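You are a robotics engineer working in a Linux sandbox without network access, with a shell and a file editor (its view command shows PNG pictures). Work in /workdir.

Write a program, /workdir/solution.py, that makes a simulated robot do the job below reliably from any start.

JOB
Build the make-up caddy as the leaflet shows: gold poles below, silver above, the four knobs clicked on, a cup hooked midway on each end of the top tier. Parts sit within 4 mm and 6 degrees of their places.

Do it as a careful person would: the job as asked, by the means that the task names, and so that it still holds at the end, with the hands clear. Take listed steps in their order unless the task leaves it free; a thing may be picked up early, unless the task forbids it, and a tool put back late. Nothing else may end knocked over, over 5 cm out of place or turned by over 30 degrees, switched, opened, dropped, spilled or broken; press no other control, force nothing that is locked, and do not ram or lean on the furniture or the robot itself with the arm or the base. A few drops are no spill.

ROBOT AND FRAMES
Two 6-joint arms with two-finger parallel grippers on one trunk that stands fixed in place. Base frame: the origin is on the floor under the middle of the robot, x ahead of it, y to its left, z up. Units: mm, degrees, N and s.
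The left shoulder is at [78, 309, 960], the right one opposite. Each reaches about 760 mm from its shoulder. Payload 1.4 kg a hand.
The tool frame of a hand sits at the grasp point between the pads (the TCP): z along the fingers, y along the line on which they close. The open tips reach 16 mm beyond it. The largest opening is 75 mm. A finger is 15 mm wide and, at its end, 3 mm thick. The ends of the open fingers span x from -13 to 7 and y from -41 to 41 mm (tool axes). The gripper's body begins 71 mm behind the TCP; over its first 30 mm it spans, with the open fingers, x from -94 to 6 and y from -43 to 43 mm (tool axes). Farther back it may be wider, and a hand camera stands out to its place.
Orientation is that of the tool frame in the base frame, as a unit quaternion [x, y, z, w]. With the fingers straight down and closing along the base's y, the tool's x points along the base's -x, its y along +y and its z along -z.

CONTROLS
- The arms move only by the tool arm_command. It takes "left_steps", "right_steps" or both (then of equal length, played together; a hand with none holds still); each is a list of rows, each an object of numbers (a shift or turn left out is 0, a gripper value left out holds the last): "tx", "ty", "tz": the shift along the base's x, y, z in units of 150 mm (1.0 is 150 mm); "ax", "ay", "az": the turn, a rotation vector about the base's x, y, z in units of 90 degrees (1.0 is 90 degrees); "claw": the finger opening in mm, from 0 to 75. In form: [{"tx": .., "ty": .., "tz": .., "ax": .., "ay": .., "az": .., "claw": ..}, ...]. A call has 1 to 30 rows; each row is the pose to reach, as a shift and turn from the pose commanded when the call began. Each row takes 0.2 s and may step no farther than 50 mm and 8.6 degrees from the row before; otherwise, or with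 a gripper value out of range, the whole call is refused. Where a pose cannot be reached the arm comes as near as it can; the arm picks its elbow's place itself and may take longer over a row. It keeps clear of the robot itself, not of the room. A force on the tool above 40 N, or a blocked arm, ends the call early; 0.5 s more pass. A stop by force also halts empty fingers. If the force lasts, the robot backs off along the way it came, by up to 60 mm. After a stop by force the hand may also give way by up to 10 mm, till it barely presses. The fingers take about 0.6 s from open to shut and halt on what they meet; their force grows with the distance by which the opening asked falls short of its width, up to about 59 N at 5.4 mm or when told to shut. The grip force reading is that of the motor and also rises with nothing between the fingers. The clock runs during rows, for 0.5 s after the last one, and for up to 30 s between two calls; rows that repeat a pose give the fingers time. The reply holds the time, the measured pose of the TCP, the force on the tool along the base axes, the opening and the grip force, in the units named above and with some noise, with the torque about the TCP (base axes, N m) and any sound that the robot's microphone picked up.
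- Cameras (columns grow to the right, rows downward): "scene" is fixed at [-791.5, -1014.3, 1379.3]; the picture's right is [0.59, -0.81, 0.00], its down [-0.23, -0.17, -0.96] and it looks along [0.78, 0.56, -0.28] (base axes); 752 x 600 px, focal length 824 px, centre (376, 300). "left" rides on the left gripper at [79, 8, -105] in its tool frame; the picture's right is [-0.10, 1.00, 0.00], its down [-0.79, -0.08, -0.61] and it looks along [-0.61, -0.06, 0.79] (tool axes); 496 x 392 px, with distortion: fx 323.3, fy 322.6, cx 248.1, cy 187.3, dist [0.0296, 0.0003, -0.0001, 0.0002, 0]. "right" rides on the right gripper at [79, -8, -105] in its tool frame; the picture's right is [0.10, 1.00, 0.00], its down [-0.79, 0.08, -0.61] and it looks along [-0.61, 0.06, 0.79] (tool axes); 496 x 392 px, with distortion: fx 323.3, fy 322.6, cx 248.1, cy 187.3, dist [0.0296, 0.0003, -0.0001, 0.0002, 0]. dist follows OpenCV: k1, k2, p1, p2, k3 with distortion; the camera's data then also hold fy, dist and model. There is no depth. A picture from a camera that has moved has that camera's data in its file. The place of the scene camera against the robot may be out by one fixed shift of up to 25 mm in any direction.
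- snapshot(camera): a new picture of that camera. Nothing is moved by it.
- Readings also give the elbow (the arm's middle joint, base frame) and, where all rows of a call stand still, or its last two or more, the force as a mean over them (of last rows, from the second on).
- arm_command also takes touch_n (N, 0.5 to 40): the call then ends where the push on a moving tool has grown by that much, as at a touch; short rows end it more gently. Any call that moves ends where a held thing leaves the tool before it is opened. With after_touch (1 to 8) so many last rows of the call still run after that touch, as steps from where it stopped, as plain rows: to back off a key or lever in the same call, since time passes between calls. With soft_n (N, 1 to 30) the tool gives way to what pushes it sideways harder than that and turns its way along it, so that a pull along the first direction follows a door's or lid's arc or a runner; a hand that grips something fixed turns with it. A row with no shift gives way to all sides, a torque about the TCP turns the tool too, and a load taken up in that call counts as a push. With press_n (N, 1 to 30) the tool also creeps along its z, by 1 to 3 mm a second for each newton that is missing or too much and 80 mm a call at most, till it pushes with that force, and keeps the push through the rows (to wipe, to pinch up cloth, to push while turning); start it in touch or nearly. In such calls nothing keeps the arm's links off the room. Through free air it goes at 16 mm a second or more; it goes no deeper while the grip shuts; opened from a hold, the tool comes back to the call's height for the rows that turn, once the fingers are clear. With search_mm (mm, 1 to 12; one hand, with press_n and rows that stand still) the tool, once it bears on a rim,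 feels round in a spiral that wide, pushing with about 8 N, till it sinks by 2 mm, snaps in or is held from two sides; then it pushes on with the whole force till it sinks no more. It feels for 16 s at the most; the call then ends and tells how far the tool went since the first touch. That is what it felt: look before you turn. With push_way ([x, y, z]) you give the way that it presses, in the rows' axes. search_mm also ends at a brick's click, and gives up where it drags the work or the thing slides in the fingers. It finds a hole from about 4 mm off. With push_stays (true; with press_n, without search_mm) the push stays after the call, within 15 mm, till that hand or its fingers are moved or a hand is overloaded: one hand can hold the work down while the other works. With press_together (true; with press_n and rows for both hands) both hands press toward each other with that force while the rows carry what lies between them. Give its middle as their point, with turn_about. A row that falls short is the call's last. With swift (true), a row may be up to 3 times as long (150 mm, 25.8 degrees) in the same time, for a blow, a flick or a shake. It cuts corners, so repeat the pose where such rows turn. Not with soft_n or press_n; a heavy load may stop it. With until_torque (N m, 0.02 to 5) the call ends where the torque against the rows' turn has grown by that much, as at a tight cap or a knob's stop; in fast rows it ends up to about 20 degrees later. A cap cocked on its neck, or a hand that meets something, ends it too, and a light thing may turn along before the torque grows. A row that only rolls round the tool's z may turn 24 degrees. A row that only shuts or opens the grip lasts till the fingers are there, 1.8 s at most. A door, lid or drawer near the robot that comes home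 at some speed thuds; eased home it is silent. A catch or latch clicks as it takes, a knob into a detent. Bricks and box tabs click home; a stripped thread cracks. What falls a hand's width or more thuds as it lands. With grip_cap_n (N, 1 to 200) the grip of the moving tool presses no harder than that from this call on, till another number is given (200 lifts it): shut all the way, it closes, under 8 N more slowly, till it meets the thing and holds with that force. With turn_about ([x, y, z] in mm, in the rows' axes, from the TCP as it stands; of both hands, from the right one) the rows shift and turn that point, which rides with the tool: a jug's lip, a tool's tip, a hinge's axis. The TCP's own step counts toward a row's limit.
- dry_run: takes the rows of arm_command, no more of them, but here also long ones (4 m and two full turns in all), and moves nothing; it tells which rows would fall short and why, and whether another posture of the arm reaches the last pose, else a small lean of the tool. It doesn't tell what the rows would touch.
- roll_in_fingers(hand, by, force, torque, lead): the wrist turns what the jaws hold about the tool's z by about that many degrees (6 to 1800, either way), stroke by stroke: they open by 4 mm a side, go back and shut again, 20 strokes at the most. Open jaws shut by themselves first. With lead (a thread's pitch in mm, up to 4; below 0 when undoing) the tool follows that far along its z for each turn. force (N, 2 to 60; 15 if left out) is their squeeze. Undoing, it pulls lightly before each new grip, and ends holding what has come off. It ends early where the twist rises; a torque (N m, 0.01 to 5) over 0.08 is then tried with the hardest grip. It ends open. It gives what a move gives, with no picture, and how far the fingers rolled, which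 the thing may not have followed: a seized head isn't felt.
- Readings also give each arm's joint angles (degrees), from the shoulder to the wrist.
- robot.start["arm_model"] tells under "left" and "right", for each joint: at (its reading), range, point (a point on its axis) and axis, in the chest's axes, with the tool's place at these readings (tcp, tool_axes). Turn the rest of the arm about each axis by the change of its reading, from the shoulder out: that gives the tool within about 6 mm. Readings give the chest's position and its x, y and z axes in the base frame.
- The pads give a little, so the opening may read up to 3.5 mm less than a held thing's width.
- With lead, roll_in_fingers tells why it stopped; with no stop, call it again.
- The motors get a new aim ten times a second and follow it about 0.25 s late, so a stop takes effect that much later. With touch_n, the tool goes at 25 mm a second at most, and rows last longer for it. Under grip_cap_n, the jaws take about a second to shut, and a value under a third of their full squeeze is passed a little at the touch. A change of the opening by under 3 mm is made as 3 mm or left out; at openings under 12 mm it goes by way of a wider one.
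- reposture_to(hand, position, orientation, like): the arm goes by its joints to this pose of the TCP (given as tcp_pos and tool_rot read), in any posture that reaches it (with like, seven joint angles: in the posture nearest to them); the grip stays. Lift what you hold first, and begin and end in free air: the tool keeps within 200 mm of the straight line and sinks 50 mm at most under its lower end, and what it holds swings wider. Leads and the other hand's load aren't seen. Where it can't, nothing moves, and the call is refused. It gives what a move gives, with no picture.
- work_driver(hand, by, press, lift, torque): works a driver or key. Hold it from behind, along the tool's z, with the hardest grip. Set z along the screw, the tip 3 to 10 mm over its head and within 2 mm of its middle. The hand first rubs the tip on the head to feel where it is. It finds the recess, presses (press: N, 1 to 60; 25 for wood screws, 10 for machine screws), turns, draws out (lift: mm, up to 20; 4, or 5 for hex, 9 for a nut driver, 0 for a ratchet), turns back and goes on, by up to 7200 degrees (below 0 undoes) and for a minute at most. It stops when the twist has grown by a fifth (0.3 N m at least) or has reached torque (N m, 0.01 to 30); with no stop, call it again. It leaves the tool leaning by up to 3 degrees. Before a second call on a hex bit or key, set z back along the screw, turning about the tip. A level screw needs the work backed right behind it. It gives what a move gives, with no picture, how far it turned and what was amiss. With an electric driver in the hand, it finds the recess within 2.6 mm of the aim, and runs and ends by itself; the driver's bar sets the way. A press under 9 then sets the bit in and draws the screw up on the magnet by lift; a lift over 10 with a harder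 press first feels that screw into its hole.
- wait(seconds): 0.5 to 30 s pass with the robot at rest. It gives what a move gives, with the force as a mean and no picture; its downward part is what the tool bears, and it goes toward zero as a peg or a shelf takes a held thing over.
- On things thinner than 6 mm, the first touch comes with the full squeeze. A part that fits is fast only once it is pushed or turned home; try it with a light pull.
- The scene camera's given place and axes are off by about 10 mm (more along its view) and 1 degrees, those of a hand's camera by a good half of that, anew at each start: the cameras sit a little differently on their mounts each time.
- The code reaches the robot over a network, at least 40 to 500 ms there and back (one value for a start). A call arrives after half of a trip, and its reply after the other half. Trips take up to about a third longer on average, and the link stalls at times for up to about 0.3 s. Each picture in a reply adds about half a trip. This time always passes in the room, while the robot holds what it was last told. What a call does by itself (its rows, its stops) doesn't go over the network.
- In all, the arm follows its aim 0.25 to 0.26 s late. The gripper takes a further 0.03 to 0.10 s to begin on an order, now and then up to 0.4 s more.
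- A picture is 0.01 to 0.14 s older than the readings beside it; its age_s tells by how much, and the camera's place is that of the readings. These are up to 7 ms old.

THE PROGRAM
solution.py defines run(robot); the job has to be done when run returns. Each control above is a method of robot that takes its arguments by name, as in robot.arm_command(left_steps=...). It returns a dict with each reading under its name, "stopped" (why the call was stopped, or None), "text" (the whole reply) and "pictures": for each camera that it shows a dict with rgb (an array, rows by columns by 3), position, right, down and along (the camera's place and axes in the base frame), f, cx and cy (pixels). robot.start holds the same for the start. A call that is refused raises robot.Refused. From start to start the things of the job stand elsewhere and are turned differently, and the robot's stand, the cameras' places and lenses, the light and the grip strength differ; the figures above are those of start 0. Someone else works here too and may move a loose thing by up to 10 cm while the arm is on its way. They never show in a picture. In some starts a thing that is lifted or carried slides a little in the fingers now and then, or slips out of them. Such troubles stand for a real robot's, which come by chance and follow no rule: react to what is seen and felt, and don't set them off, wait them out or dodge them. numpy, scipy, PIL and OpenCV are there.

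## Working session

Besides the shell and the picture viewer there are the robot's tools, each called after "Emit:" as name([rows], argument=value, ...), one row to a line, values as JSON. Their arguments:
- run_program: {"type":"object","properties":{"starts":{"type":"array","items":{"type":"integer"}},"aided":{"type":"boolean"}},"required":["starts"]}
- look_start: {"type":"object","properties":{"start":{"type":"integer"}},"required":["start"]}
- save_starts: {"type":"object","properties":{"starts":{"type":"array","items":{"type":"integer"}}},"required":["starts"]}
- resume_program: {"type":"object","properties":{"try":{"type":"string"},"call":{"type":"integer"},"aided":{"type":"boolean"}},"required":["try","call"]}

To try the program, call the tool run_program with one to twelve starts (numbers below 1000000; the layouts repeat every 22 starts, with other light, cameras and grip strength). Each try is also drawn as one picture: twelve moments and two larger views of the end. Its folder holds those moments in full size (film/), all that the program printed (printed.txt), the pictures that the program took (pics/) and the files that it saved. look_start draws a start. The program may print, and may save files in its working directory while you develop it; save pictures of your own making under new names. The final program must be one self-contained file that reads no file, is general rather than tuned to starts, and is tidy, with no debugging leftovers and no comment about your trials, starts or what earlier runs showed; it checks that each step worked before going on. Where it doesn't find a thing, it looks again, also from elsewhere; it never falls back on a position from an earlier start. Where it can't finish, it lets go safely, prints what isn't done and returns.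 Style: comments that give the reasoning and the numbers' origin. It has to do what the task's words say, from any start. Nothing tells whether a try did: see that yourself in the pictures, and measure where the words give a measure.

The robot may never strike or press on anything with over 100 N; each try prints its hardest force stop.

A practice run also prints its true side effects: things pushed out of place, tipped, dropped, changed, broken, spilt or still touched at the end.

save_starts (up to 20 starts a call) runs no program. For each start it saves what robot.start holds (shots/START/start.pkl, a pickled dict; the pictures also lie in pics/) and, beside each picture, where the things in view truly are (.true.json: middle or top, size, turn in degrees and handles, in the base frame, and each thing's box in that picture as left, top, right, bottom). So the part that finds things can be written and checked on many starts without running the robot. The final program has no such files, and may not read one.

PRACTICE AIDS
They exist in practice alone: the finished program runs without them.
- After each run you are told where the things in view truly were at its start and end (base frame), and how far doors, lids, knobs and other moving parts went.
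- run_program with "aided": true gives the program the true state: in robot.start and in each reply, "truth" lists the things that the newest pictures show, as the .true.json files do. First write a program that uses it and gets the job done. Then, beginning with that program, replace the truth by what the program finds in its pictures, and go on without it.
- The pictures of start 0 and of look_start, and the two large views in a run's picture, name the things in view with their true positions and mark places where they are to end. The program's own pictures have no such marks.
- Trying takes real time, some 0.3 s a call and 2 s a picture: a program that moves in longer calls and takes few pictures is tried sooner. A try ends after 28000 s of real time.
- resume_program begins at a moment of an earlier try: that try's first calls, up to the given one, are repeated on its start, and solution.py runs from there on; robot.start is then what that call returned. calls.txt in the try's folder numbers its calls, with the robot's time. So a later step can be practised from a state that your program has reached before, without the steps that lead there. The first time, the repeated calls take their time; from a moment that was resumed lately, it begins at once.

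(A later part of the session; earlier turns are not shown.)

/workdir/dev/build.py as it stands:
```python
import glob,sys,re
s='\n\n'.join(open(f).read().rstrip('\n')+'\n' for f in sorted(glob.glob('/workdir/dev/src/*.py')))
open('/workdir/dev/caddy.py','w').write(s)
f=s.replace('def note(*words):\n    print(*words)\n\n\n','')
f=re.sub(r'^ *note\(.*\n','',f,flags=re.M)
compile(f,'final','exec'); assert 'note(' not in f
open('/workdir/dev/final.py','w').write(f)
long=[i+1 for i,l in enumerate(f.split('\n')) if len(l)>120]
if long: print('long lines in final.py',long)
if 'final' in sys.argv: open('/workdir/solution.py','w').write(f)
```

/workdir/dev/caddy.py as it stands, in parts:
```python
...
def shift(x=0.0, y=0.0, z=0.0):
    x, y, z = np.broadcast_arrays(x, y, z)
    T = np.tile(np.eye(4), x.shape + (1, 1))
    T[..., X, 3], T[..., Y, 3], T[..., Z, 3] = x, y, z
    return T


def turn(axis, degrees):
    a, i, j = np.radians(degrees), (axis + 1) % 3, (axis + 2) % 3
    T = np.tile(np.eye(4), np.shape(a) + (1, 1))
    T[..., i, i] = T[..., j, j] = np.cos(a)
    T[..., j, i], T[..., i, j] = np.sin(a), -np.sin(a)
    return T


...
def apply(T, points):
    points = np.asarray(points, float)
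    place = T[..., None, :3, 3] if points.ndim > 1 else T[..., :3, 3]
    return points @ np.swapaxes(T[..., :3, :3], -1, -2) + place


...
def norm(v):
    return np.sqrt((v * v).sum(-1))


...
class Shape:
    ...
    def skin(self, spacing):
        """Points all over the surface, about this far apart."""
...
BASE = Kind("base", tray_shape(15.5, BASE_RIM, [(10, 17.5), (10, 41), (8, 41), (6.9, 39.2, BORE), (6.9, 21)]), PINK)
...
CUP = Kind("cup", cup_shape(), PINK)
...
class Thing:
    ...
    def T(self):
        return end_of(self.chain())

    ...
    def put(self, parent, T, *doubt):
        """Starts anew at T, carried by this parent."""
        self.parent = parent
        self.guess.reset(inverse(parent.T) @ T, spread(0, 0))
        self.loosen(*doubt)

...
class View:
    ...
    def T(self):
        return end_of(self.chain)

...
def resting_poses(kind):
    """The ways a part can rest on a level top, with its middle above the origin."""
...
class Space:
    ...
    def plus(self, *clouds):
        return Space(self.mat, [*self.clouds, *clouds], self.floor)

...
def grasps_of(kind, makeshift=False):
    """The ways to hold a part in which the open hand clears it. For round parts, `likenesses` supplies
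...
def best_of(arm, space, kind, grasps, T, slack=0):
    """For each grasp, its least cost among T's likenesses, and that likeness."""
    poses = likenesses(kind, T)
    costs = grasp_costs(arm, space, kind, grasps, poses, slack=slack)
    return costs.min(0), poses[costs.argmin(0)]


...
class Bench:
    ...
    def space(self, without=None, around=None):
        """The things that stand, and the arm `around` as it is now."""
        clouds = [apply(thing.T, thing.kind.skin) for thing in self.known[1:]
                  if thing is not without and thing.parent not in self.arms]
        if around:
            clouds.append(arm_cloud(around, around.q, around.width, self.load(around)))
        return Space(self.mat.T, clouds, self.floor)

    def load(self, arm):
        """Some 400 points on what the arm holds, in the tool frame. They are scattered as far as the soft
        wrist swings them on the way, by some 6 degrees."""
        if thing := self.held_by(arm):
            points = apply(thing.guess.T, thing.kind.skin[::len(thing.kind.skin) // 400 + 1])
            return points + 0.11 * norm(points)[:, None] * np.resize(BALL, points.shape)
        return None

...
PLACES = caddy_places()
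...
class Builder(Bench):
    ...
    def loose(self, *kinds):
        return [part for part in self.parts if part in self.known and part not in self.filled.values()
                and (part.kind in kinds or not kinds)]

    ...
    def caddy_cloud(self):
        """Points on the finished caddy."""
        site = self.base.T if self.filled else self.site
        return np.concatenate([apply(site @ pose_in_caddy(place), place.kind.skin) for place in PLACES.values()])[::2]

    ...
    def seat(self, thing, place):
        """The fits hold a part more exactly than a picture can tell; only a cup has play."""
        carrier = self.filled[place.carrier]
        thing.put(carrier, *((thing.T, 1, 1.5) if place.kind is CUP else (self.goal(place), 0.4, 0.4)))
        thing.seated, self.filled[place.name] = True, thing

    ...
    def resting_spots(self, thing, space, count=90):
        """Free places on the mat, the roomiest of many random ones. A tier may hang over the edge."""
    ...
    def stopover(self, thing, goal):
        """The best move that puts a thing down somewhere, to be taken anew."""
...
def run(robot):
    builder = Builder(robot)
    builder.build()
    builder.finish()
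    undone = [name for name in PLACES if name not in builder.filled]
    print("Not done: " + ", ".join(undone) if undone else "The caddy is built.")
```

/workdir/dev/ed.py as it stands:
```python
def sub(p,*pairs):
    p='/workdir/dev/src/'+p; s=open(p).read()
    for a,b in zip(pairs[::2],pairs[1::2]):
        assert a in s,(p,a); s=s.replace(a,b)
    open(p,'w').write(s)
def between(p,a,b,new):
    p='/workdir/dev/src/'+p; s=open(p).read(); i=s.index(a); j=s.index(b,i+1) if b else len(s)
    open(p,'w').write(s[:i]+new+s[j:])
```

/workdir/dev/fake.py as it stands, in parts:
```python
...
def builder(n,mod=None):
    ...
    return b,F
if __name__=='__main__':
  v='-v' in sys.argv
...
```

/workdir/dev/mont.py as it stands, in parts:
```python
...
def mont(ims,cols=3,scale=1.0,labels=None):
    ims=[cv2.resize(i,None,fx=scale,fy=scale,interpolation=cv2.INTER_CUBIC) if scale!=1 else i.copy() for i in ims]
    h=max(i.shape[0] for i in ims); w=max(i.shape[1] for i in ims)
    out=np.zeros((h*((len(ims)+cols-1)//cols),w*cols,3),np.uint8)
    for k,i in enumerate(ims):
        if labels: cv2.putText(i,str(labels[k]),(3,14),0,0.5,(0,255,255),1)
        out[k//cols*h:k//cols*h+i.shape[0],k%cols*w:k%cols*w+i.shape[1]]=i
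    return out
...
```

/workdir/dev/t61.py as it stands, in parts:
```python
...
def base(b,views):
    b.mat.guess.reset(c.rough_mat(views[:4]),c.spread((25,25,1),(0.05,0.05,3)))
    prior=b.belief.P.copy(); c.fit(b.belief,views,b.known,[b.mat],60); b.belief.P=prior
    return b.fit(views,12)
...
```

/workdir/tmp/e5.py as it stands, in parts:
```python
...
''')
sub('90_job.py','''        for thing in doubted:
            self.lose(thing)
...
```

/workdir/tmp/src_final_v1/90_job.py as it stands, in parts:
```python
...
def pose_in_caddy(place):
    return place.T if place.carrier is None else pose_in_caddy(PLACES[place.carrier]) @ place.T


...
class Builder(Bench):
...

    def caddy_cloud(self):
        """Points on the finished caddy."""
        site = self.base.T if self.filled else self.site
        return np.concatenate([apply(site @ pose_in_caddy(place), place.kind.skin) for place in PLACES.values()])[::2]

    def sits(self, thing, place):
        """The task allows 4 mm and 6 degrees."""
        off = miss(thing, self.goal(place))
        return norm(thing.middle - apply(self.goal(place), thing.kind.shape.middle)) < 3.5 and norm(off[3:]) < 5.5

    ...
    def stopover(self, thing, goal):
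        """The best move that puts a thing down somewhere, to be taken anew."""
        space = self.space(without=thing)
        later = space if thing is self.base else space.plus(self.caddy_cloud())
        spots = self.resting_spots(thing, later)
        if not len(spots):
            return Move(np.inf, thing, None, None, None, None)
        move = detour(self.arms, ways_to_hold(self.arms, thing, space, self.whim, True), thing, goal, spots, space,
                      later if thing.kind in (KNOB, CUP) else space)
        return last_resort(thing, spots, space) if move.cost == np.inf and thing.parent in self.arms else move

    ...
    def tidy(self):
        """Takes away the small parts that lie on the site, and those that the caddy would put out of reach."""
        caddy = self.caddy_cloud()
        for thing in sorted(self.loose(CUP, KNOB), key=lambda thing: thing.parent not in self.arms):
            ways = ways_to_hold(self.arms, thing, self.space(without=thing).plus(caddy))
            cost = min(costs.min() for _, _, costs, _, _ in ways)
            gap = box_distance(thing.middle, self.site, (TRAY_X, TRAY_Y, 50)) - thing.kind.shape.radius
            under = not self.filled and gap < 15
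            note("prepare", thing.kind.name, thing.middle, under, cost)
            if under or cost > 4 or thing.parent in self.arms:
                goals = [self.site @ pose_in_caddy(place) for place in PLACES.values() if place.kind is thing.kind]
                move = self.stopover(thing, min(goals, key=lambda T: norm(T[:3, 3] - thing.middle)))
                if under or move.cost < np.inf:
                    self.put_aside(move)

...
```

```bash
cd /workdir; ls runs/020_start707/pics | grep png | sed -n '1,6p;200,206p'; cat runs/020_start707/pics/$(ls runs/020_start707/pics | grep json | sed -n 200p); echo; awk '$2>640 && $2<1300' runs/020_start707/calls.txt | awk '{printf "%s:%s%s ", $1, int($2), substr($4,1,1)}' | cut -c1-5000
```

```text
000_left.png
000_right.png
000_scene.png
004_left.png
007_left.png
011_right.png
1569_right.png
1572_right.png
1578_right.png
157_right.png
1583_right.png
1593_left.png
1596_left.png
{"position": [281.3, -96.7, 888.1], "right": [-0.3832, 0.8981, 0.2157], "down": [0.3946, -0.0519, 0.9174], "along": [0.8352, 0.4366, -0.3344], "f": 323.3, "cx": 248.1, "cy": 187.3, "fy": 322.6, "dist": [0.0296, 0.0003, -0.0001, 0.0002, 0], "model": "radial", "age_s": 0.127}
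517:643a 518:643d 519:649a 520:649s 521:679d 522:682a 523:682s 524:682d 525:688a 526:688s 527:688d 528:691a 529:691d 530:697a 531:697s 532:702d 533:707a 534:708d 535:713a 536:713s 537:713d 538:720a 539:720s 540:720d 541:724a 542:724s 543:727d 544:729a 545:729s 546:729d 547:733a 548:733s 549:733d 550:736a 551:736s 552:739d 553:741a 554:741s 555:742d 556:745a 557:745d 558:749a 559:749s 560:749d 561:753a 562:753s 563:756d 564:760a 565:760s 566:760d 567:765a 568:765s 569:765d 570:768a 571:768s 572:772a 573:772d 574:777a 575:777s 576:779a 577:780a 578:781a 579:782a 580:782s 581:783a 582:784a 583:785a 584:787a 585:789a 586:789s 587:790d 588:793a 589:793s 590:795d 591:799a 592:799s 593:799s 594:802a 595:803a 596:804a 597:804a 598:805s 599:805s 600:807a 601:807a 602:808a 603:808s 604:808s 605:811a 606:812a 607:812s 608:812s 609:814a 610:815a 611:816a 612:817a 613:818a 614:819a 615:820a 616:821a 617:823a 618:823s 619:823s 620:826d 621:828a 622:828s 623:828d 624:831a 625:831s 626:831d 627:833a 628:833s 629:834d 630:837a 631:837s 632:837d 633:839a 634:839s 635:840d 636:846a 637:846d 638:847a 639:847s 640:854d 641:858a 642:858d 643:860a 644:860s 645:861d 646:865a 647:865s 648:865d 649:868a 650:868s 651:868d 652:871a 653:871s 654:871d 655:873a 656:873s 657:873d 658:875a 659:875s 660:876d 661:878a 662:878s 663:878d 664:881a 665:882s 666:882d 667:885a 668:886a 669:886s 670:886d 671:889a 672:889s 673:889d 674:896a 675:896d 676:897a 677:897s 678:898d 679:901a 680:901s 681:931d 682:934a 683:934s 684:934d 685:937a 686:937s 687:937d 688:943a 689:943s 690:946d 691:950a 692:950s 693:950d 694:954a 695:954s 696:954d 697:958a 698:958s 699:962d 700:964a 701:964s 702:964d 703:970a 704:970s 705:970d 706:974a 707:974d 708:976a 709:976s 710:980d 711:982a 712:982s 713:982d 714:987a 715:987s 716:988d 717:993a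 718:993d 719:996a 720:996s 721:1000d 722:1005a 723:1005s 724:1006d 725:1007a 726:1007s 727:1008d 728:1012a 729:1012s 730:1016d 731:1017a 732:1017s 733:1018d 734:1024a 735:1024d 736:1026a 737:1026s 738:1027d 739:1030a 740:1030s 741:1035a 742:1035d 743:1037a 744:1038s 745:1040a 746:1041a 747:1042a 748:1043a 749:1043s 750:1046a 751:1047a 752:1047a 753:1049a 754:1050a 755:1052a 756:1052d 757:1057a 758:1057s 759:1057d 760:1060a 761:1061s 762:1061d 763:1065a 764:1065d 765:1067a 766:1067s 767:1067d 768:1072a 769:1072s 770:1072d 771:1077a 772:1078d 773:1081a 774:1083a 775:1083s 776:1083d 777:1086a 778:1086s 779:1101a 780:1101d 781:1105a 782:1105s 783:1107a 784:1109a 785:1110a 786:1110a 787:1110s 788:1113a 789:1114a 790:1115a 791:1116a 792:1117a 793:1119a 794:1119s 795:1120d 796:1125a 797:1125d 798:1126a 799:1126d 800:1127a 801:1127d 802:1131a 803:1131s 804:1133d 805:1136a 806:1136s 807:1136s 808:1141a 809:1142a 810:1143a 811:1143s 812:1144s 813:1148a 814:1149a 815:1150a 816:1150s 817:1150s 818:1153a 819:1154a 820:1155a 821:1156a 822:1157a 823:1158a 824:1159a 825:1160a 826:1162a 827:1163a 828:1163s 829:1163s 830:1167d 831:1170a 832:1170d 833:1176a 834:1176s 835:1179a 836:1180a 837:1181a 838:1182a 839:1183a 840:1183s 841:1185a 842:1186a 843:1187a 844:1189a 845:1190a 846:1192a 847:1192d 848:1195a 849:1196a 850:1196s 851:1197d 852:1199a 853:1199s 854:1199d 855:1202a 856:1202s 857:1202d 858:1208a 859:1208s 860:1208d 861:1212a 862:1212d 863:1217a 864:1217s 865:1217d 866:1220a 867:1220s 868:1250d 869:1253a 870:1253d 871:1257a 872:1257s 873:1257d 874:1261a 875:1261s 876:1261d 877:1265a 878:1265s 879:1270d 880:1276a 881:1276s 882:1276d 883:1277a 884:1277s 885:1278d 886:1281a 887:1281s 888:1286d 889:1288a 890:1288s 891:1288d 892:1290a 893:1290s 894:1290d 895:1293a 896:1294d 897:1296a 898:1296s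 899:1296d 900:1299a 901:1299s 902:1299d 
```

```bash
cd /workdir/dev; cat > t70.py <<'EOF'
from fake import *
def built(n,x,y,yaw,cups):
    b,F=builder(n); b.site=shift(x,y,754)@turn(Z,yaw)
    for p in PLACES.values():
        if p.kind is CUP: break
        t=b.loose(p.kind)[0]
        if p.kind is BASE: t.put(b.mat,b.site,0,0); b.filled[p.name]=t
        else: b.seat(t,p)
    for t,(cx,cy,cyaw) in zip(b.loose(CUP),cups): t.put(b.mat,shift(cx,cy,754)@turn(Z,cyaw+90)@resting_poses(CUP)[0],0,0)
    return b,F
if __name__=='__main__':
    caddy.note=lambda *w:print(*map(fmt,w)) if w[0].strip() in('direct','detour','TROUBLE') else None
    b,F=built(17,496,-8,-92,[(573,174,53),(545,-356,176)])
    goal=b.goal(PLACES['cup 1']); thing=b.loose(CUP)[0]; space=b.space(without=thing); later=space.plus(b.caddy_cloud()); print(b.mat.T[:3,3],goal[:3,3])
    G=grasps_of(CUP); arm=b.arms[0]
    for sp in (space,later):
        puts=best_of(arm,sp,CUP,G,goal)[0]; print('puts',np.isfinite(puts).sum())
    spots=b.resting_spots(thing,later); print(len(spots),(spots[:,1,3]>0).sum())
    for i in range(3): m=b.stopover(thing,goal); print(m.cost,m.goal[:3,3].round(),np.degrees(np.arctan2(m.goal[1,0],m.goal[0,0])).round())
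EOF
time python3 t70.py
```

```text
[593.31 -48.93 754.  ] [500.08 108.93 925.3 ]
puts 10
puts 0
90 42
40.15079014275371 [579. 161. 754.] 155.0
40.30383954198741 [573. 180. 754.] 161.0
39.91502111579064 [563. 167. 754.] 179.0
real	0m2.874s
user	0m2.668s
sys	0m0.172s
```

```bash
cd /workdir; cat dev/mont.py; python3 dev/mont.py 4 0.8 $(ls runs/020_start707/pics/*.png | python3 -c "
import sys,re
L=[l.strip() for l in sys.stdin]
k=lambda p:int(p.split('/')[-1].split('_')[0])
print(len(L),max(map(k,L)),file=sys.stderr)
L=sorted(L,key=k)
print(' '.join([p for p in L if 470<=k(p)<=520][:16]))"); awk '$1>=470 && $1<=522' runs/020_start707/calls.txt | awk '{printf "%s:%s%s ", $1, int($2), substr($4,1,1)}'; ls runs/020_start707/pics/*.png | sed 's/.*\///' | sort -n | sed -n 100,175p | tr '\n' ' '
```

```text
import sys,cv2,numpy as np,glob
def mont(ims,cols=3,scale=1.0,labels=None):
    ims=[cv2.resize(i,None,fx=scale,fy=scale,interpolation=cv2.INTER_CUBIC) if scale!=1 else i.copy() for i in ims]
    h=max(i.shape[0] for i in ims); w=max(i.shape[1] for i in ims)
    out=np.zeros((h*((len(ims)+cols-1)//cols),w*cols,3),np.uint8)
    for k,i in enumerate(ims):
        if labels: cv2.putText(i,str(labels[k]),(3,14),0,0.5,(0,255,255),1)
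        out[k//cols*h:k//cols*h+i.shape[0],k%cols*w:k%cols*w+i.shape[1]]=i
    return out
if __name__=='__main__':
    fs=sys.argv[3:]
    ims=[cv2.imread(f) for f in fs]
    ims=[cv2.rotate(i,cv2.ROTATE_180) if i.shape[0]==392 else i for i in ims]
    cv2.imwrite('/workdir/tmp/m.png',mont(ims,int(sys.argv[1]),float(sys.argv[2]),[f.split('/')[-1][:-4] for f in fs]))
470:574s 471:574s 472:576d 473:579a 474:580d 475:583a 476:583s 477:584a 478:586a 479:586a 480:587a 481:588s 482:589a 483:590a 484:591a 485:592a 486:594a 487:595a 488:595s 489:597d 490:603a 491:604d 492:607a 493:607s 494:608d 495:611a 496:611d 497:614a 498:616a 499:616s 500:616d 501:621a 502:621s 503:621d 504:624a 505:624s 506:624d 507:627a 508:627d 509:630a 510:630s 511:630d 512:633a 513:633d 514:638a 515:638s 516:638d 517:643a 518:643d 519:649a 520:649s 521:679d 522:682a 410_right.png 411_left.png 416_right.png 421_right.png 427_right.png 430_left.png 433_right.png 434_left.png 440_left.png 441_right.png 444_left.png 445_right.png 454_right.png 455_left.png 461_left.png 467_left.png 477_left.png 481_right.png 487_left.png 488_right.png 493_left.png 494_right.png 497_left.png 498_right.png 501_left.png 502_right.png 513_left.png 514_right.png 519_left.png 524_left.png 531_left.png 537_right.png 543_left.png 546_left.png 549_left.png 554_left.png 560_right.png 565_left.png 569_left.png 572_left.png 577_right.png 582_left.png 586_left.png 589_left.png 592_left.png 595_right.png 598_left.png 601_left.png 606_left.png 609_left.png 613_left.png 616_left.png 619_left.png 623_right.png 628_right.png 634_right.png 637_left.png 640_right.png 641_left.png 647_left.png 648_right.png 652_left.png 653_right.png 656_left.png 657_right.png 667_right.png 668_left.png 671_left.png 674_left.png 677_left.png 680_left.png 683_left.png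 689_left.png 694_left.png 697_left.png 700_left.png 796 2857
```

```bash
cd /workdir/dev; python3 - <<'EOF'
from ed import *
between('90_job.py','    def caddy_cloud(self):','    def sits(self','''    def future_clouds(self, goal=None):
        """Points on the parts that the caddy is still to get, but for the one that goes to the goal."""
        site = self.base.T if self.filled else self.site
        poses = [(site @ pose_in_caddy(place), place.kind) for place in PLACES.values() if place.name not in self.filled]
        return [apply(T, kind.skin[::2]) for T, kind in poses if goal is None or norm((T - goal)[:3, 3]) > 10]

''')
sub('90_job.py','space.plus(self.caddy_cloud())','space.plus(*self.future_clouds(goal))',
'''        caddy = self.caddy_cloud()
''','''        caddy = self.future_clouds()
''','self.space(without=thing).plus(caddy))','self.space(without=thing).plus(*caddy))')
EOF
python3 build.py; sed -i 's/space.plus(b.caddy_cloud())/space.plus(*b.future_clouds(goal))/' t70.py; python3 t70.py; cd ..; P=runs/020_start707/pics; python3 dev/mont.py 4 0.8 $P/531_left.png $P/537_right.png $P/543_left.png $P/546_left.png $P/549_left.png $P/554_left.png $P/560_right.png $P/565_left.png $P/623_right.png $P/628_right.png $P/634_right.png $P/667_right.png $P/668_left.png $P/671_left.png $P/674_left.png $P/677_left.png
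```

```text
long lines in final.py [1878]
[593.31 -48.93 754.  ] [500.08 108.93 925.3 ]
puts 10
puts 10
90 42
0.9346087706344228 [572. 177. 754.] -167.0
0.9620878485840477 [569. 262. 754.] -167.0
1.1945799983466698 [591. 286. 754.] -151.0
```

View /workdir/tmp/m.png

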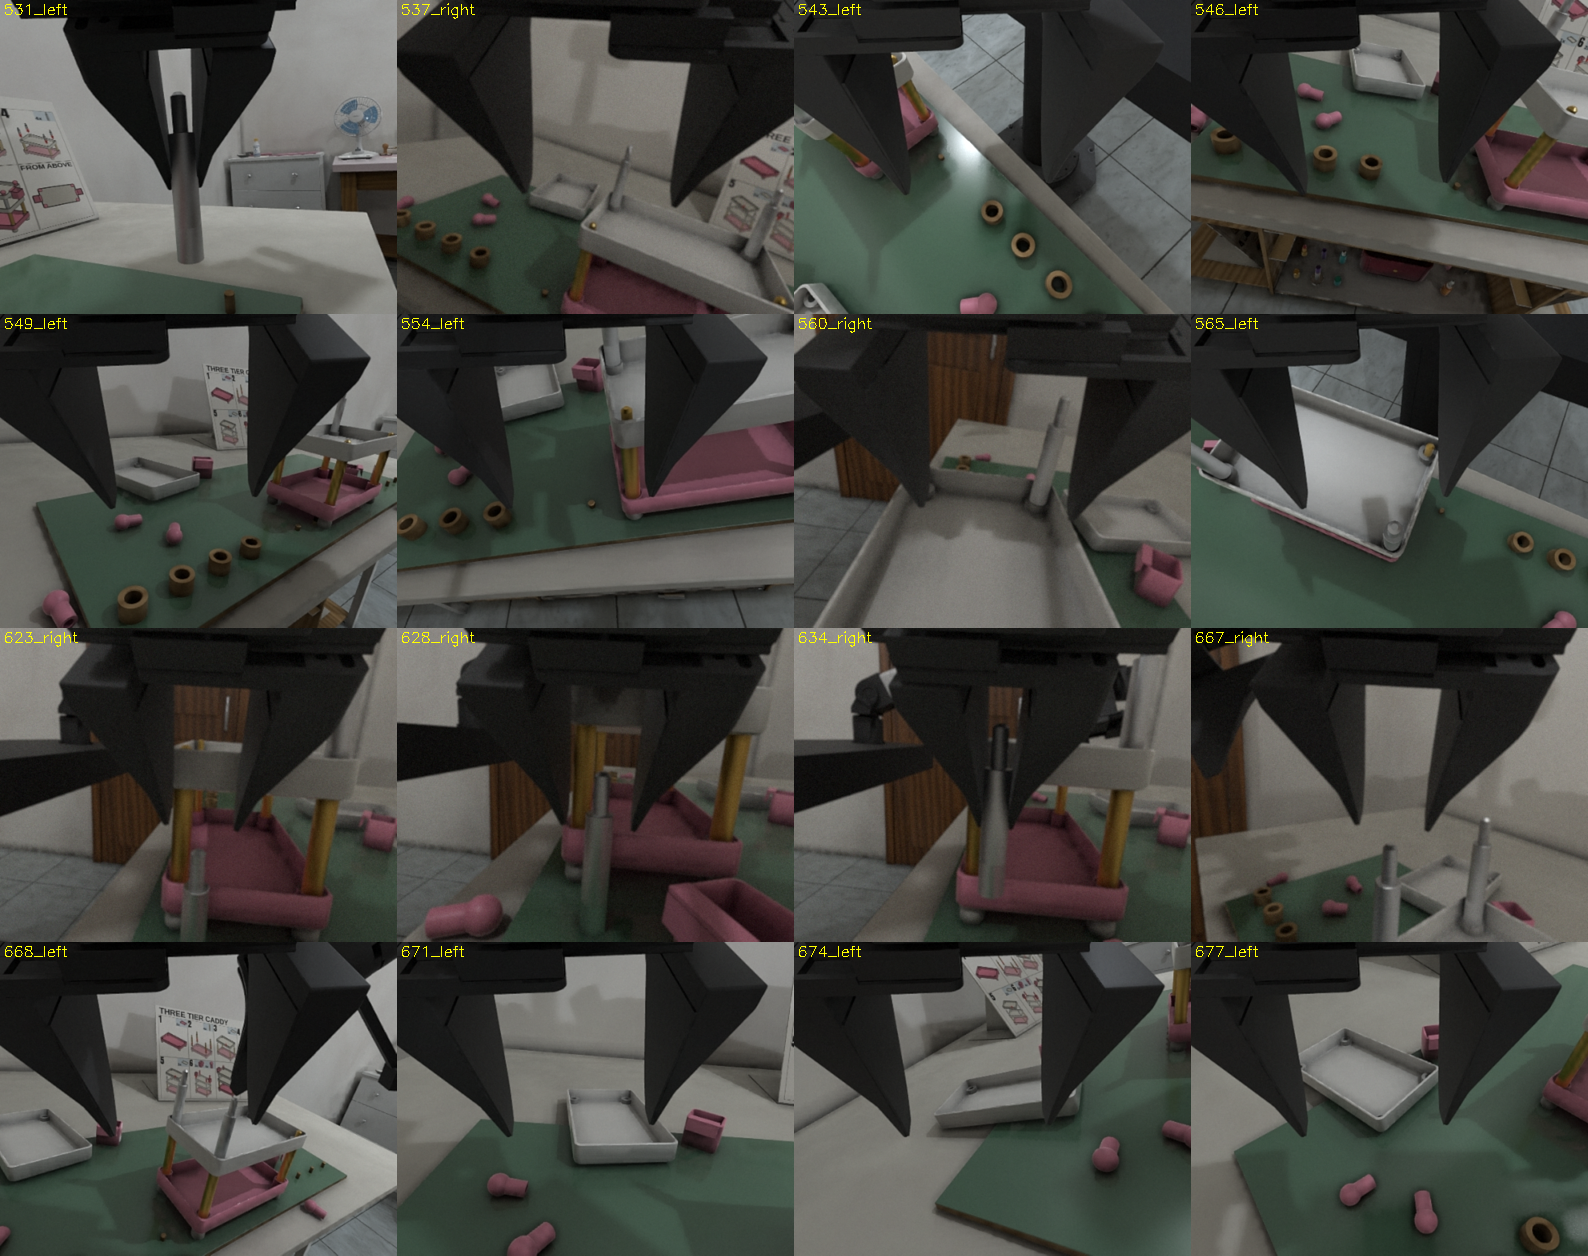

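```bash
cd /workdir; P=runs/020_start707/pics; python3 - <<'EOF'
import glob,json,subprocess
P='/workdir/runs/020_start707/'
pics=sorted(glob.glob(P+'pics/*.png'),key=lambda p:int(p.split('/')[-1].split('_')[0]))[3:]
snaps=[l.split() for l in open(P+'calls.txt') if 'snapshot' in l]
print(len(pics),len(snaps))
m={int(s[0]):p for s,p in zip(snaps,pics)}
sel=[m[k] for k in (744,749,782,787,794,803,806,811,812,816,817,828,829,834,840,850)]
for k,p in zip((744,749,782,787,794,803,806,811,812,816,817,828,829,834,840,850),sel): print(k,p[-14:],json.load(open(p[:-3]+'json'))['position'])
subprocess.run(['python3','/workdir/dev/mont.py','4','0.8']+sel)
EOF
```

```text
793 793
744 /797_right.png [374.9, -176.1, 987.1]
749 /802_right.png [371.7, -176.7, 949.1]
782 /836_right.png [375.4, -177.5, 988.6]
787 /842_right.png [372.5, -179.2, 949.7]
794 /849_right.png [374.2, -178.7, 985.7]
803 s/858_left.png [186.3, -27.2, 1014.8]
806 /861_right.png [453.3, -128.3, 1096.7]
811 s/866_left.png [186.1, -27.0, 1014.0]
812 /867_right.png [454.1, -128.8, 1069.5]
816 s/871_left.png [186.0, -27.0, 1013.9]
817 /872_right.png [452.7, -129.5, 1060.6]
828 /883_right.png [452.7, -130.1, 1097.6]
829 s/884_left.png [186.1, -27.1, 1013.7]
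834 /890_right.png [400.3, -166.8, 997.0]
840 /896_right.png [402.9, -170.1, 953.1]
850 /906_right.png [346.3, -266.4, 1056.5]
```

View /workdir/tmp/m.png

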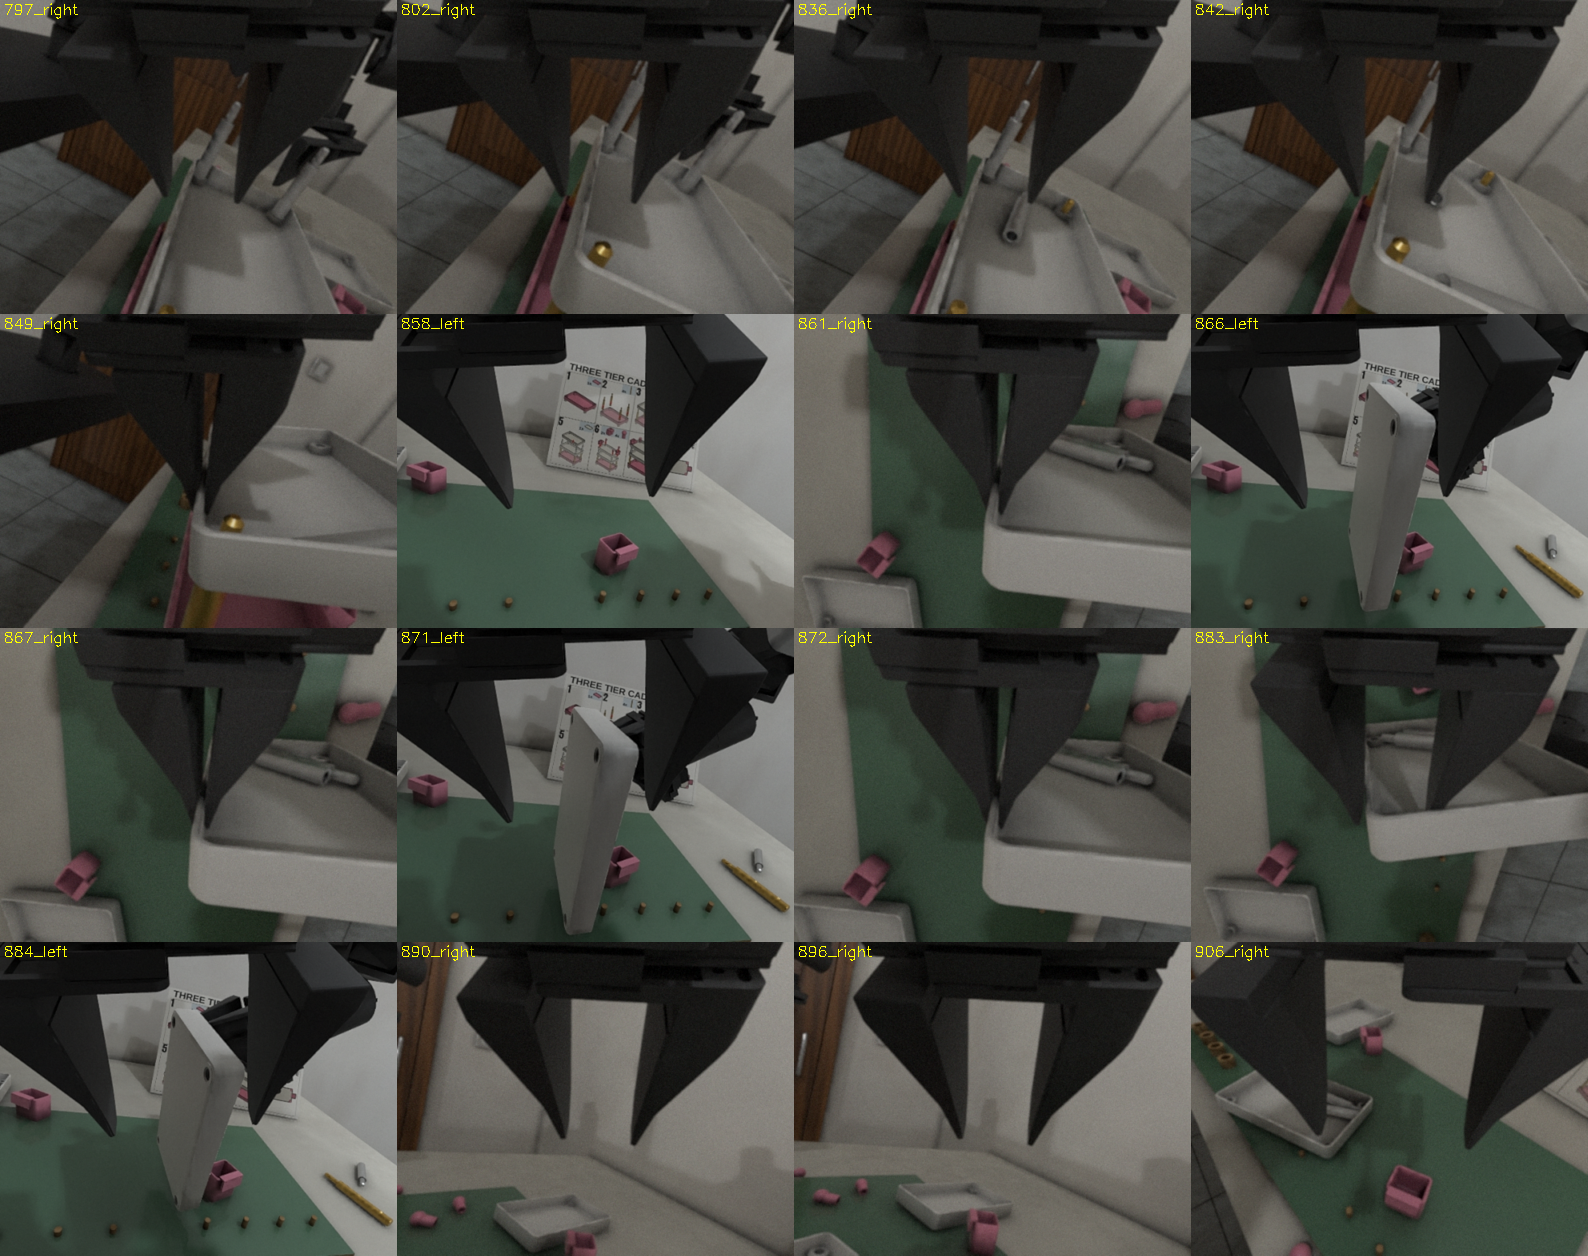

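```bash
cd /workdir; cat > dev/pm.py <<'EOF'
"""pm.py RUN START : lists snapshots ; pm.py RUN START cols scale calls... : montage"""
import glob,json,subprocess,sys
P='/workdir/runs/%s_start%s/'%tuple(sys.argv[1:3])
pics=sorted(glob.glob(P+'pics/*.png'),key=lambda p:int(p.split('/')[-1].split('_')[0]))[3:]
snaps=[l.split() for l in open(P+'calls.txt') if 'snapshot' in l]
m={int(s[0]):(p,float(s[1])) for s,p in zip(snaps,pics)}
def info(k):
    import numpy as np
    j=json.load(open(m[k][0][:-3]+'json')); C=np.array(j['position']); R=np.array([j['right'],j['down'],j['along']]).T
    s=1 if 'left' in m[k][0] else -1; M=np.array([[-0.0974*s,0.9952,0],[-0.787,-0.077*s,-0.612],[-0.609,-0.0598*s,0.7907]]).T
    return C-R@M.T@np.array([79.3,7.9*s,-104.6])
if sys.argv[3]=='l':
    print(' '.join('%d%s(%d,%d,%d)'%(k,m[k][0].split('_')[-1][0],*info(k)) for k in m if int(sys.argv[4])<=k<=int(sys.argv[5]) and (len(sys.argv)<7 or info(k)[2]<float(sys.argv[6]))))
else: subprocess.run(['python3','/workdir/dev/mont.py',sys.argv[3],sys.argv[4]]+[m[int(k)][0] for k in sys.argv[5:]])
EOF
python3 dev/pm.py 020 202 l 700 2200 835
```

```text
720r(537,-310,816) 724r(537,-308,794) 731r(536,-308,818) 767l(455,-213,830) 771l(457,-211,809) 784l(458,-212,831) 917l(588,310,815) 923l(585,308,781) 930l(583,311,812) 933l(589,301,820) 937l(588,302,796) 947l(586,296,819) 1141l(536,310,816) 1146l(536,308,779) 1153l(542,309,815) 1156l(539,306,817) 1160l(537,306,791) 1213l(550,221,829) 1228l(537,299,817) 1277l(439,338,798) 1281l(437,342,776) 1308l(439,342,801) 1313l(436,340,777) 1368l(428,269,802) 1378l(438,341,800) 1383l(436,343,777) 1414l(438,340,800) 1418l(437,341,779) 1491l(477,369,803) 1506l(393,274,826) 1510l(440,339,803) 1514l(437,341,779) 1523l(437,340,800) 1580r(573,-197,824) 1584r(570,-197,797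) 1590r(570,-197,818) 1593r(513,-177,819) 1599r(509,-178,778) 1605r(510,-176,820) 1608r(512,-176,819) 1612r(510,-176,797) 1620r(512,-178,819) 1623r(479,-177,822) 1628r(479,-178,781) 1634r(481,-181,818) 1637r(484,-175,819) 1641r(483,-177,791) 1647r(484,-179,814) 1650r(526,-206,817) 1655r(526,-206,780) 1660r(527,-204,813) 1663r(525,-207,817) 1667r(525,-207,793) 1675r(526,-207,818) 1810r(511,-166,825) 1815r(512,-167,784) 1821r(515,-168,824) 1824r(513,-168,815) 1828r(512,-169,792) 1837r(514,-170,817) 2080l(580,161,814) 2119r(397,-353,833) 2123r(396,-354,805) 2129r(396,-353,830)
```

View /workdir/runs/020_start202/film.png

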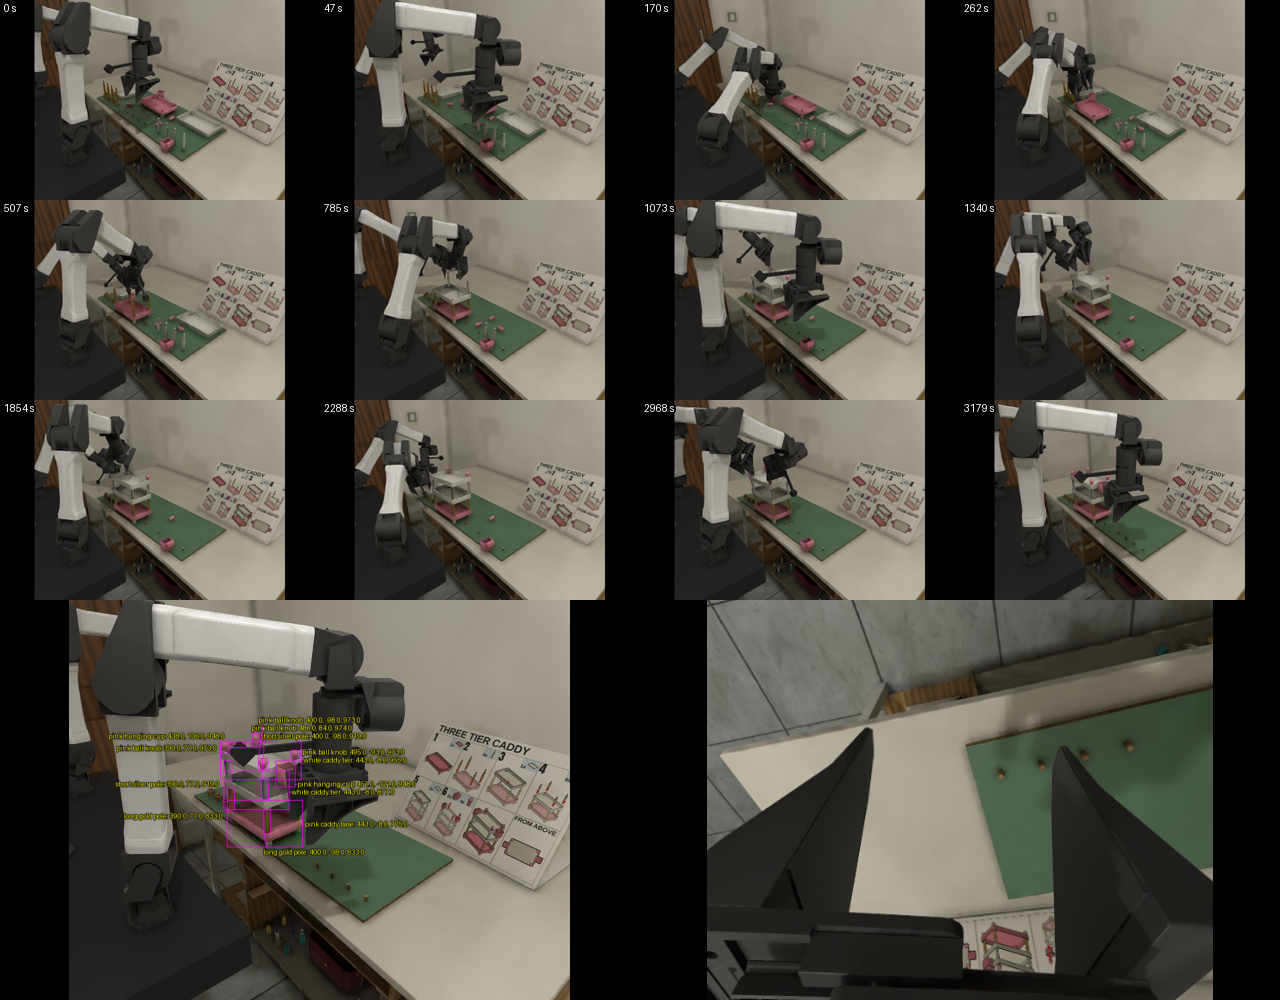

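```bash
cd /workdir; python3 dev/pm.py 020 202 l 940 1300; echo;  python3 dev/pm.py 020 202 l 1490 1580; echo; python3 dev/pm.py 020 202 l 1670 2080
```

```text
947l(586,296,819) 950r(370,60,1013) 955l(485,85,1040) 956r(370,60,1013) 961l(484,83,1015) 962r(370,60,1013) 966l(485,85,1003) 967r(370,60,1013) 970l(484,85,1003) 971r(344,90,1037) 974l(484,85,1003) 975r(374,71,1025) 993l(484,83,1016) 994r(374,71,1025) 996l(485,83,1014) 997r(374,71,1025) 1001l(486,84,1005) 1002r(374,71,1025) 1003l(486,84,1005) 1004r(374,71,1025) 1022l(485,84,1020) 1023r(374,71,1025) 1025l(486,82,1018) 1026r(374,71,1025) 1029l(486,82,1018) 1030r(379,52,1034) 1033l(486,82,1018) 1034r(370,74,1048) 1038r(314,82,942) 1041r(359,-23,1010) 1044r(443,-23,1021) 1047r(391,-114,997) 1050r(512,-157,904) 1053r(306,-20,888) 1056r(311,111,894) 1059r(353,185,892) 1064r(349,147,969) 1067r(446,-32,1058) 1070l(478,78,1049) 1071r(446,-32,1058) 1074r(448,-99,1019) 1077r(509,-150,949) 1082r(476,-20,1024) 1087r(341,28,995) 1090r(256,118,903) 1093r(357,-145,916) 1096r(320,102,888) 1099r(329,100,972) 1102r(349,193,897) 1105r(458,-18,1045) 1108l(477,75,1047) 1109r(458,-18,1045) 1112r(408,-66,1006) 1117r(444,-8,997) 1120r(297,102,946) 1123r(405,40,1024) 1126r(533,-139,946) 1129r(288,-38,910) 1132r(310,91,884) 1135r(324,122,945) 1138r(352,181,882) 1141l(536,310,816) 1146l(536,308,779) 1153l(542,309,815) 1156l(539,306,817) 1160l(537,306,791) 1172l(519,151,951) 1175l(353,120,1026) 1178l(472,140,988) 1181l(461,383,969) 1184l(358,298,972) 1187l(297,55,932) 1190l(281,-130,967) 1193r(346,-361,944) 1198r(374,-198,967) 1201r(539,-302,968) 1204r(566,-309,950) 1207r(399,-566,1002) 1210l(522,308,878) 1213l(550,221,829) 1218r(394,236,866) 1224l(535,301,843) 1228l(537,299,817) 1236l(539,301,837) 1239r(399,21,1024) 1242l(488,79,1038) 1243r(399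,21,1024) 1247l(486,79,1012) 1248r(399,21,1024) 1252l(487,81,1005) 1253r(399,21,1023) 1256l(486,83,1003) 1257r(399,21,1024) 1273l(486,82,1040) 1274r(399,21,1024) 1277l(439,338,798) 1281l(437,342,776) 1289l(501,386,886) 1292l(483,353,943) 1295l(412,239,937) 1298l(361,417,886)

1491l(477,369,803) 1494l(466,414,843) 1499l(496,321,869) 1506l(393,274,826) 1510l(440,339,803) 1514l(437,341,779) 1523l(437,340,800) 1526r(304,36,1030) 1531l(388,82,1032) 1532r(304,36,1030) 1536l(388,80,1007) 1537r(304,36,1030) 1540l(387,81,997) 1541r(304,36,1030) 1543l(387,82,995) 1544r(304,36,1029) 1553l(387,81,1005) 1554r(304,36,1029) 1555l(387,81,1005) 1556r(304,36,1030) 1560l(387,82,996) 1561r(304,36,1030) 1575l(388,81,1030) 1576r(304,36,1030) 1580r(573,-197,824)

1675r(526,-207,818) 1679l(436,-20,1033) 1682r(390,-99,1027) 1683l(436,-19,1033) 1687l(436,-19,1033) 1688r(392,-96,1005) 1691l(436,-19,1033) 1692r(392,-96,998) 1697r(394,-97,1010) 1698l(435,-19,1033) 1700l(435,-19,1033) 1701r(391,-96,1005) 1705l(435,-19,1033) 1706r(392,-97,997) 1717r(389,-98,1007) 1718l(435,-19,1032) 1721l(435,-20,1032) 1722r(389,-96,1006) 1726l(435,-20,1032) 1727r(388,-95,996) 1729l(435,-19,1032) 1730r(387,-95,996) 1733l(435,-20,1032) 1734r(385,-94,995) 1742r(376,-91,1004) 1743l(435,-20,1032) 1745l(435,-20,1032) 1746r(379,-87,1003) 1750l(435,-20,1032) 1751r(377,-85,993) 1760l(435,-20,1032) 1763r(388,-98,1025) 1764l(435,-20,1032) 1768l(435,-20,1032) 1769r(386,-103,999) 1775r(386,-103,1002) 1776l(435,-20,1032) 1778l(435,-20,1032) 1779r(386,-101,1001) 1783l(435,-20,1032) 1784r(385,-100,996) 1788r(387,-105,1000) 1789l(435,-20,1032) 1791l(435,-20,1032) 1792r(386,-106,999) 1798r(385,-108,1001) 1799l(435,-20,1032) 1801l(435,-20,1032) 1802r(384,-106,1000) 1810r(511,-166,825) 1815r(512,-167,784) 1821r(515,-168,824) 1824r(513,-168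,815) 1828r(512,-169,792) 1837r(514,-170,817) 1840l(322,-47,1043) 1843r(389,-102,1025) 1844l(321,-47,1043) 1848l(321,-47,1043) 1849r(389,-102,1004) 1853l(321,-47,1043) 1854r(389,-101,998) 1859r(399,-108,1004) 1860l(321,-47,1043) 1862l(321,-47,1043) 1863r(397,-110,1005) 1867l(321,-47,1043) 1868r(396,-107,1000) 1872r(398,-107,1007) 1873l(321,-47,1043) 1875l(322,-47,1043) 1876r(396,-109,1007) 1880l(322,-47,1043) 1881r(396,-109,1000) 1884l(322,-47,1043) 1885r(397,-107,1000) 1890r(400,-109,1008) 1891l(322,-47,1043) 1893l(322,-47,1043) 1894r(397,-107,1008) 1897l(281,-64,1064) 1898r(397,-107,1007) 1901l(324,-37,1052) 1902r(397,-107,1007) 1906l(324,-37,1052) 1907r(398,-105,996) 1924l(324,-38,1052) 1927r(394,-102,1028) 1928l(324,-38,1052) 1932l(324,-38,1052) 1933r(393,-98,1003) 1936l(324,-38,1052) 1937r(392,-99,996) 1945r(391,-99,1008) 1946l(324,-38,1052) 1948l(324,-38,1052) 1949r(391,-100,1006) 1953l(324,-38,1052) 1954r(390,-98,998) 1965r(394,-103,1006) 1966l(324,-38,1052) 1968l(324,-38,1052) 1969r(390,-100,1005) 1973l(324,-38,1052) 1974r(389,-98,998) 1986r(391,-102,1008) 1987l(324,-38,1052) 1989l(324,-38,1052) 1990r(389,-101,1006) 1994l(324,-38,1052) 1995r(389,-101,998) 2009l(281,-92,1055) 2012r(392,-103,1029) 2013l(281,-93,1055) 2017l(281,-93,1055) 2018r(392,-103,1007) 2022l(281,-93,1055) 2023r(393,-102,997) 2026l(281,-93,1055) 2027r(391,-102,998) 2029l(281,-93,1055) 2030r(391,-102,997) 2050r(393,-103,1011) 2051l(282,-93,1055) 2054l(282,-93,1055) 2055r(392,-103,1002) 2059l(282,-93,1055) 2060r(392,-104,994) 2071r(393,-103,1027) 2072l(282,-93,1055) 2076l(577,160,844) 2080l(580,161,814)
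```

```bash
cd /workdir; python3 dev/pm.py 020 202 4 0.8 966 974 975 993 1003 1022 1023 1029 1030 1033 1070 1071 1141 1160 1172 1228; cp tmp/m.png tmp/m1.png; python3 dev/pm.py 020 202 4 0.8 1691 1692 1705 1706 1733 1734 1750 1751 1783 1784 1853 1854 1936 1937 2059 2060
```

```text
(no output)
```

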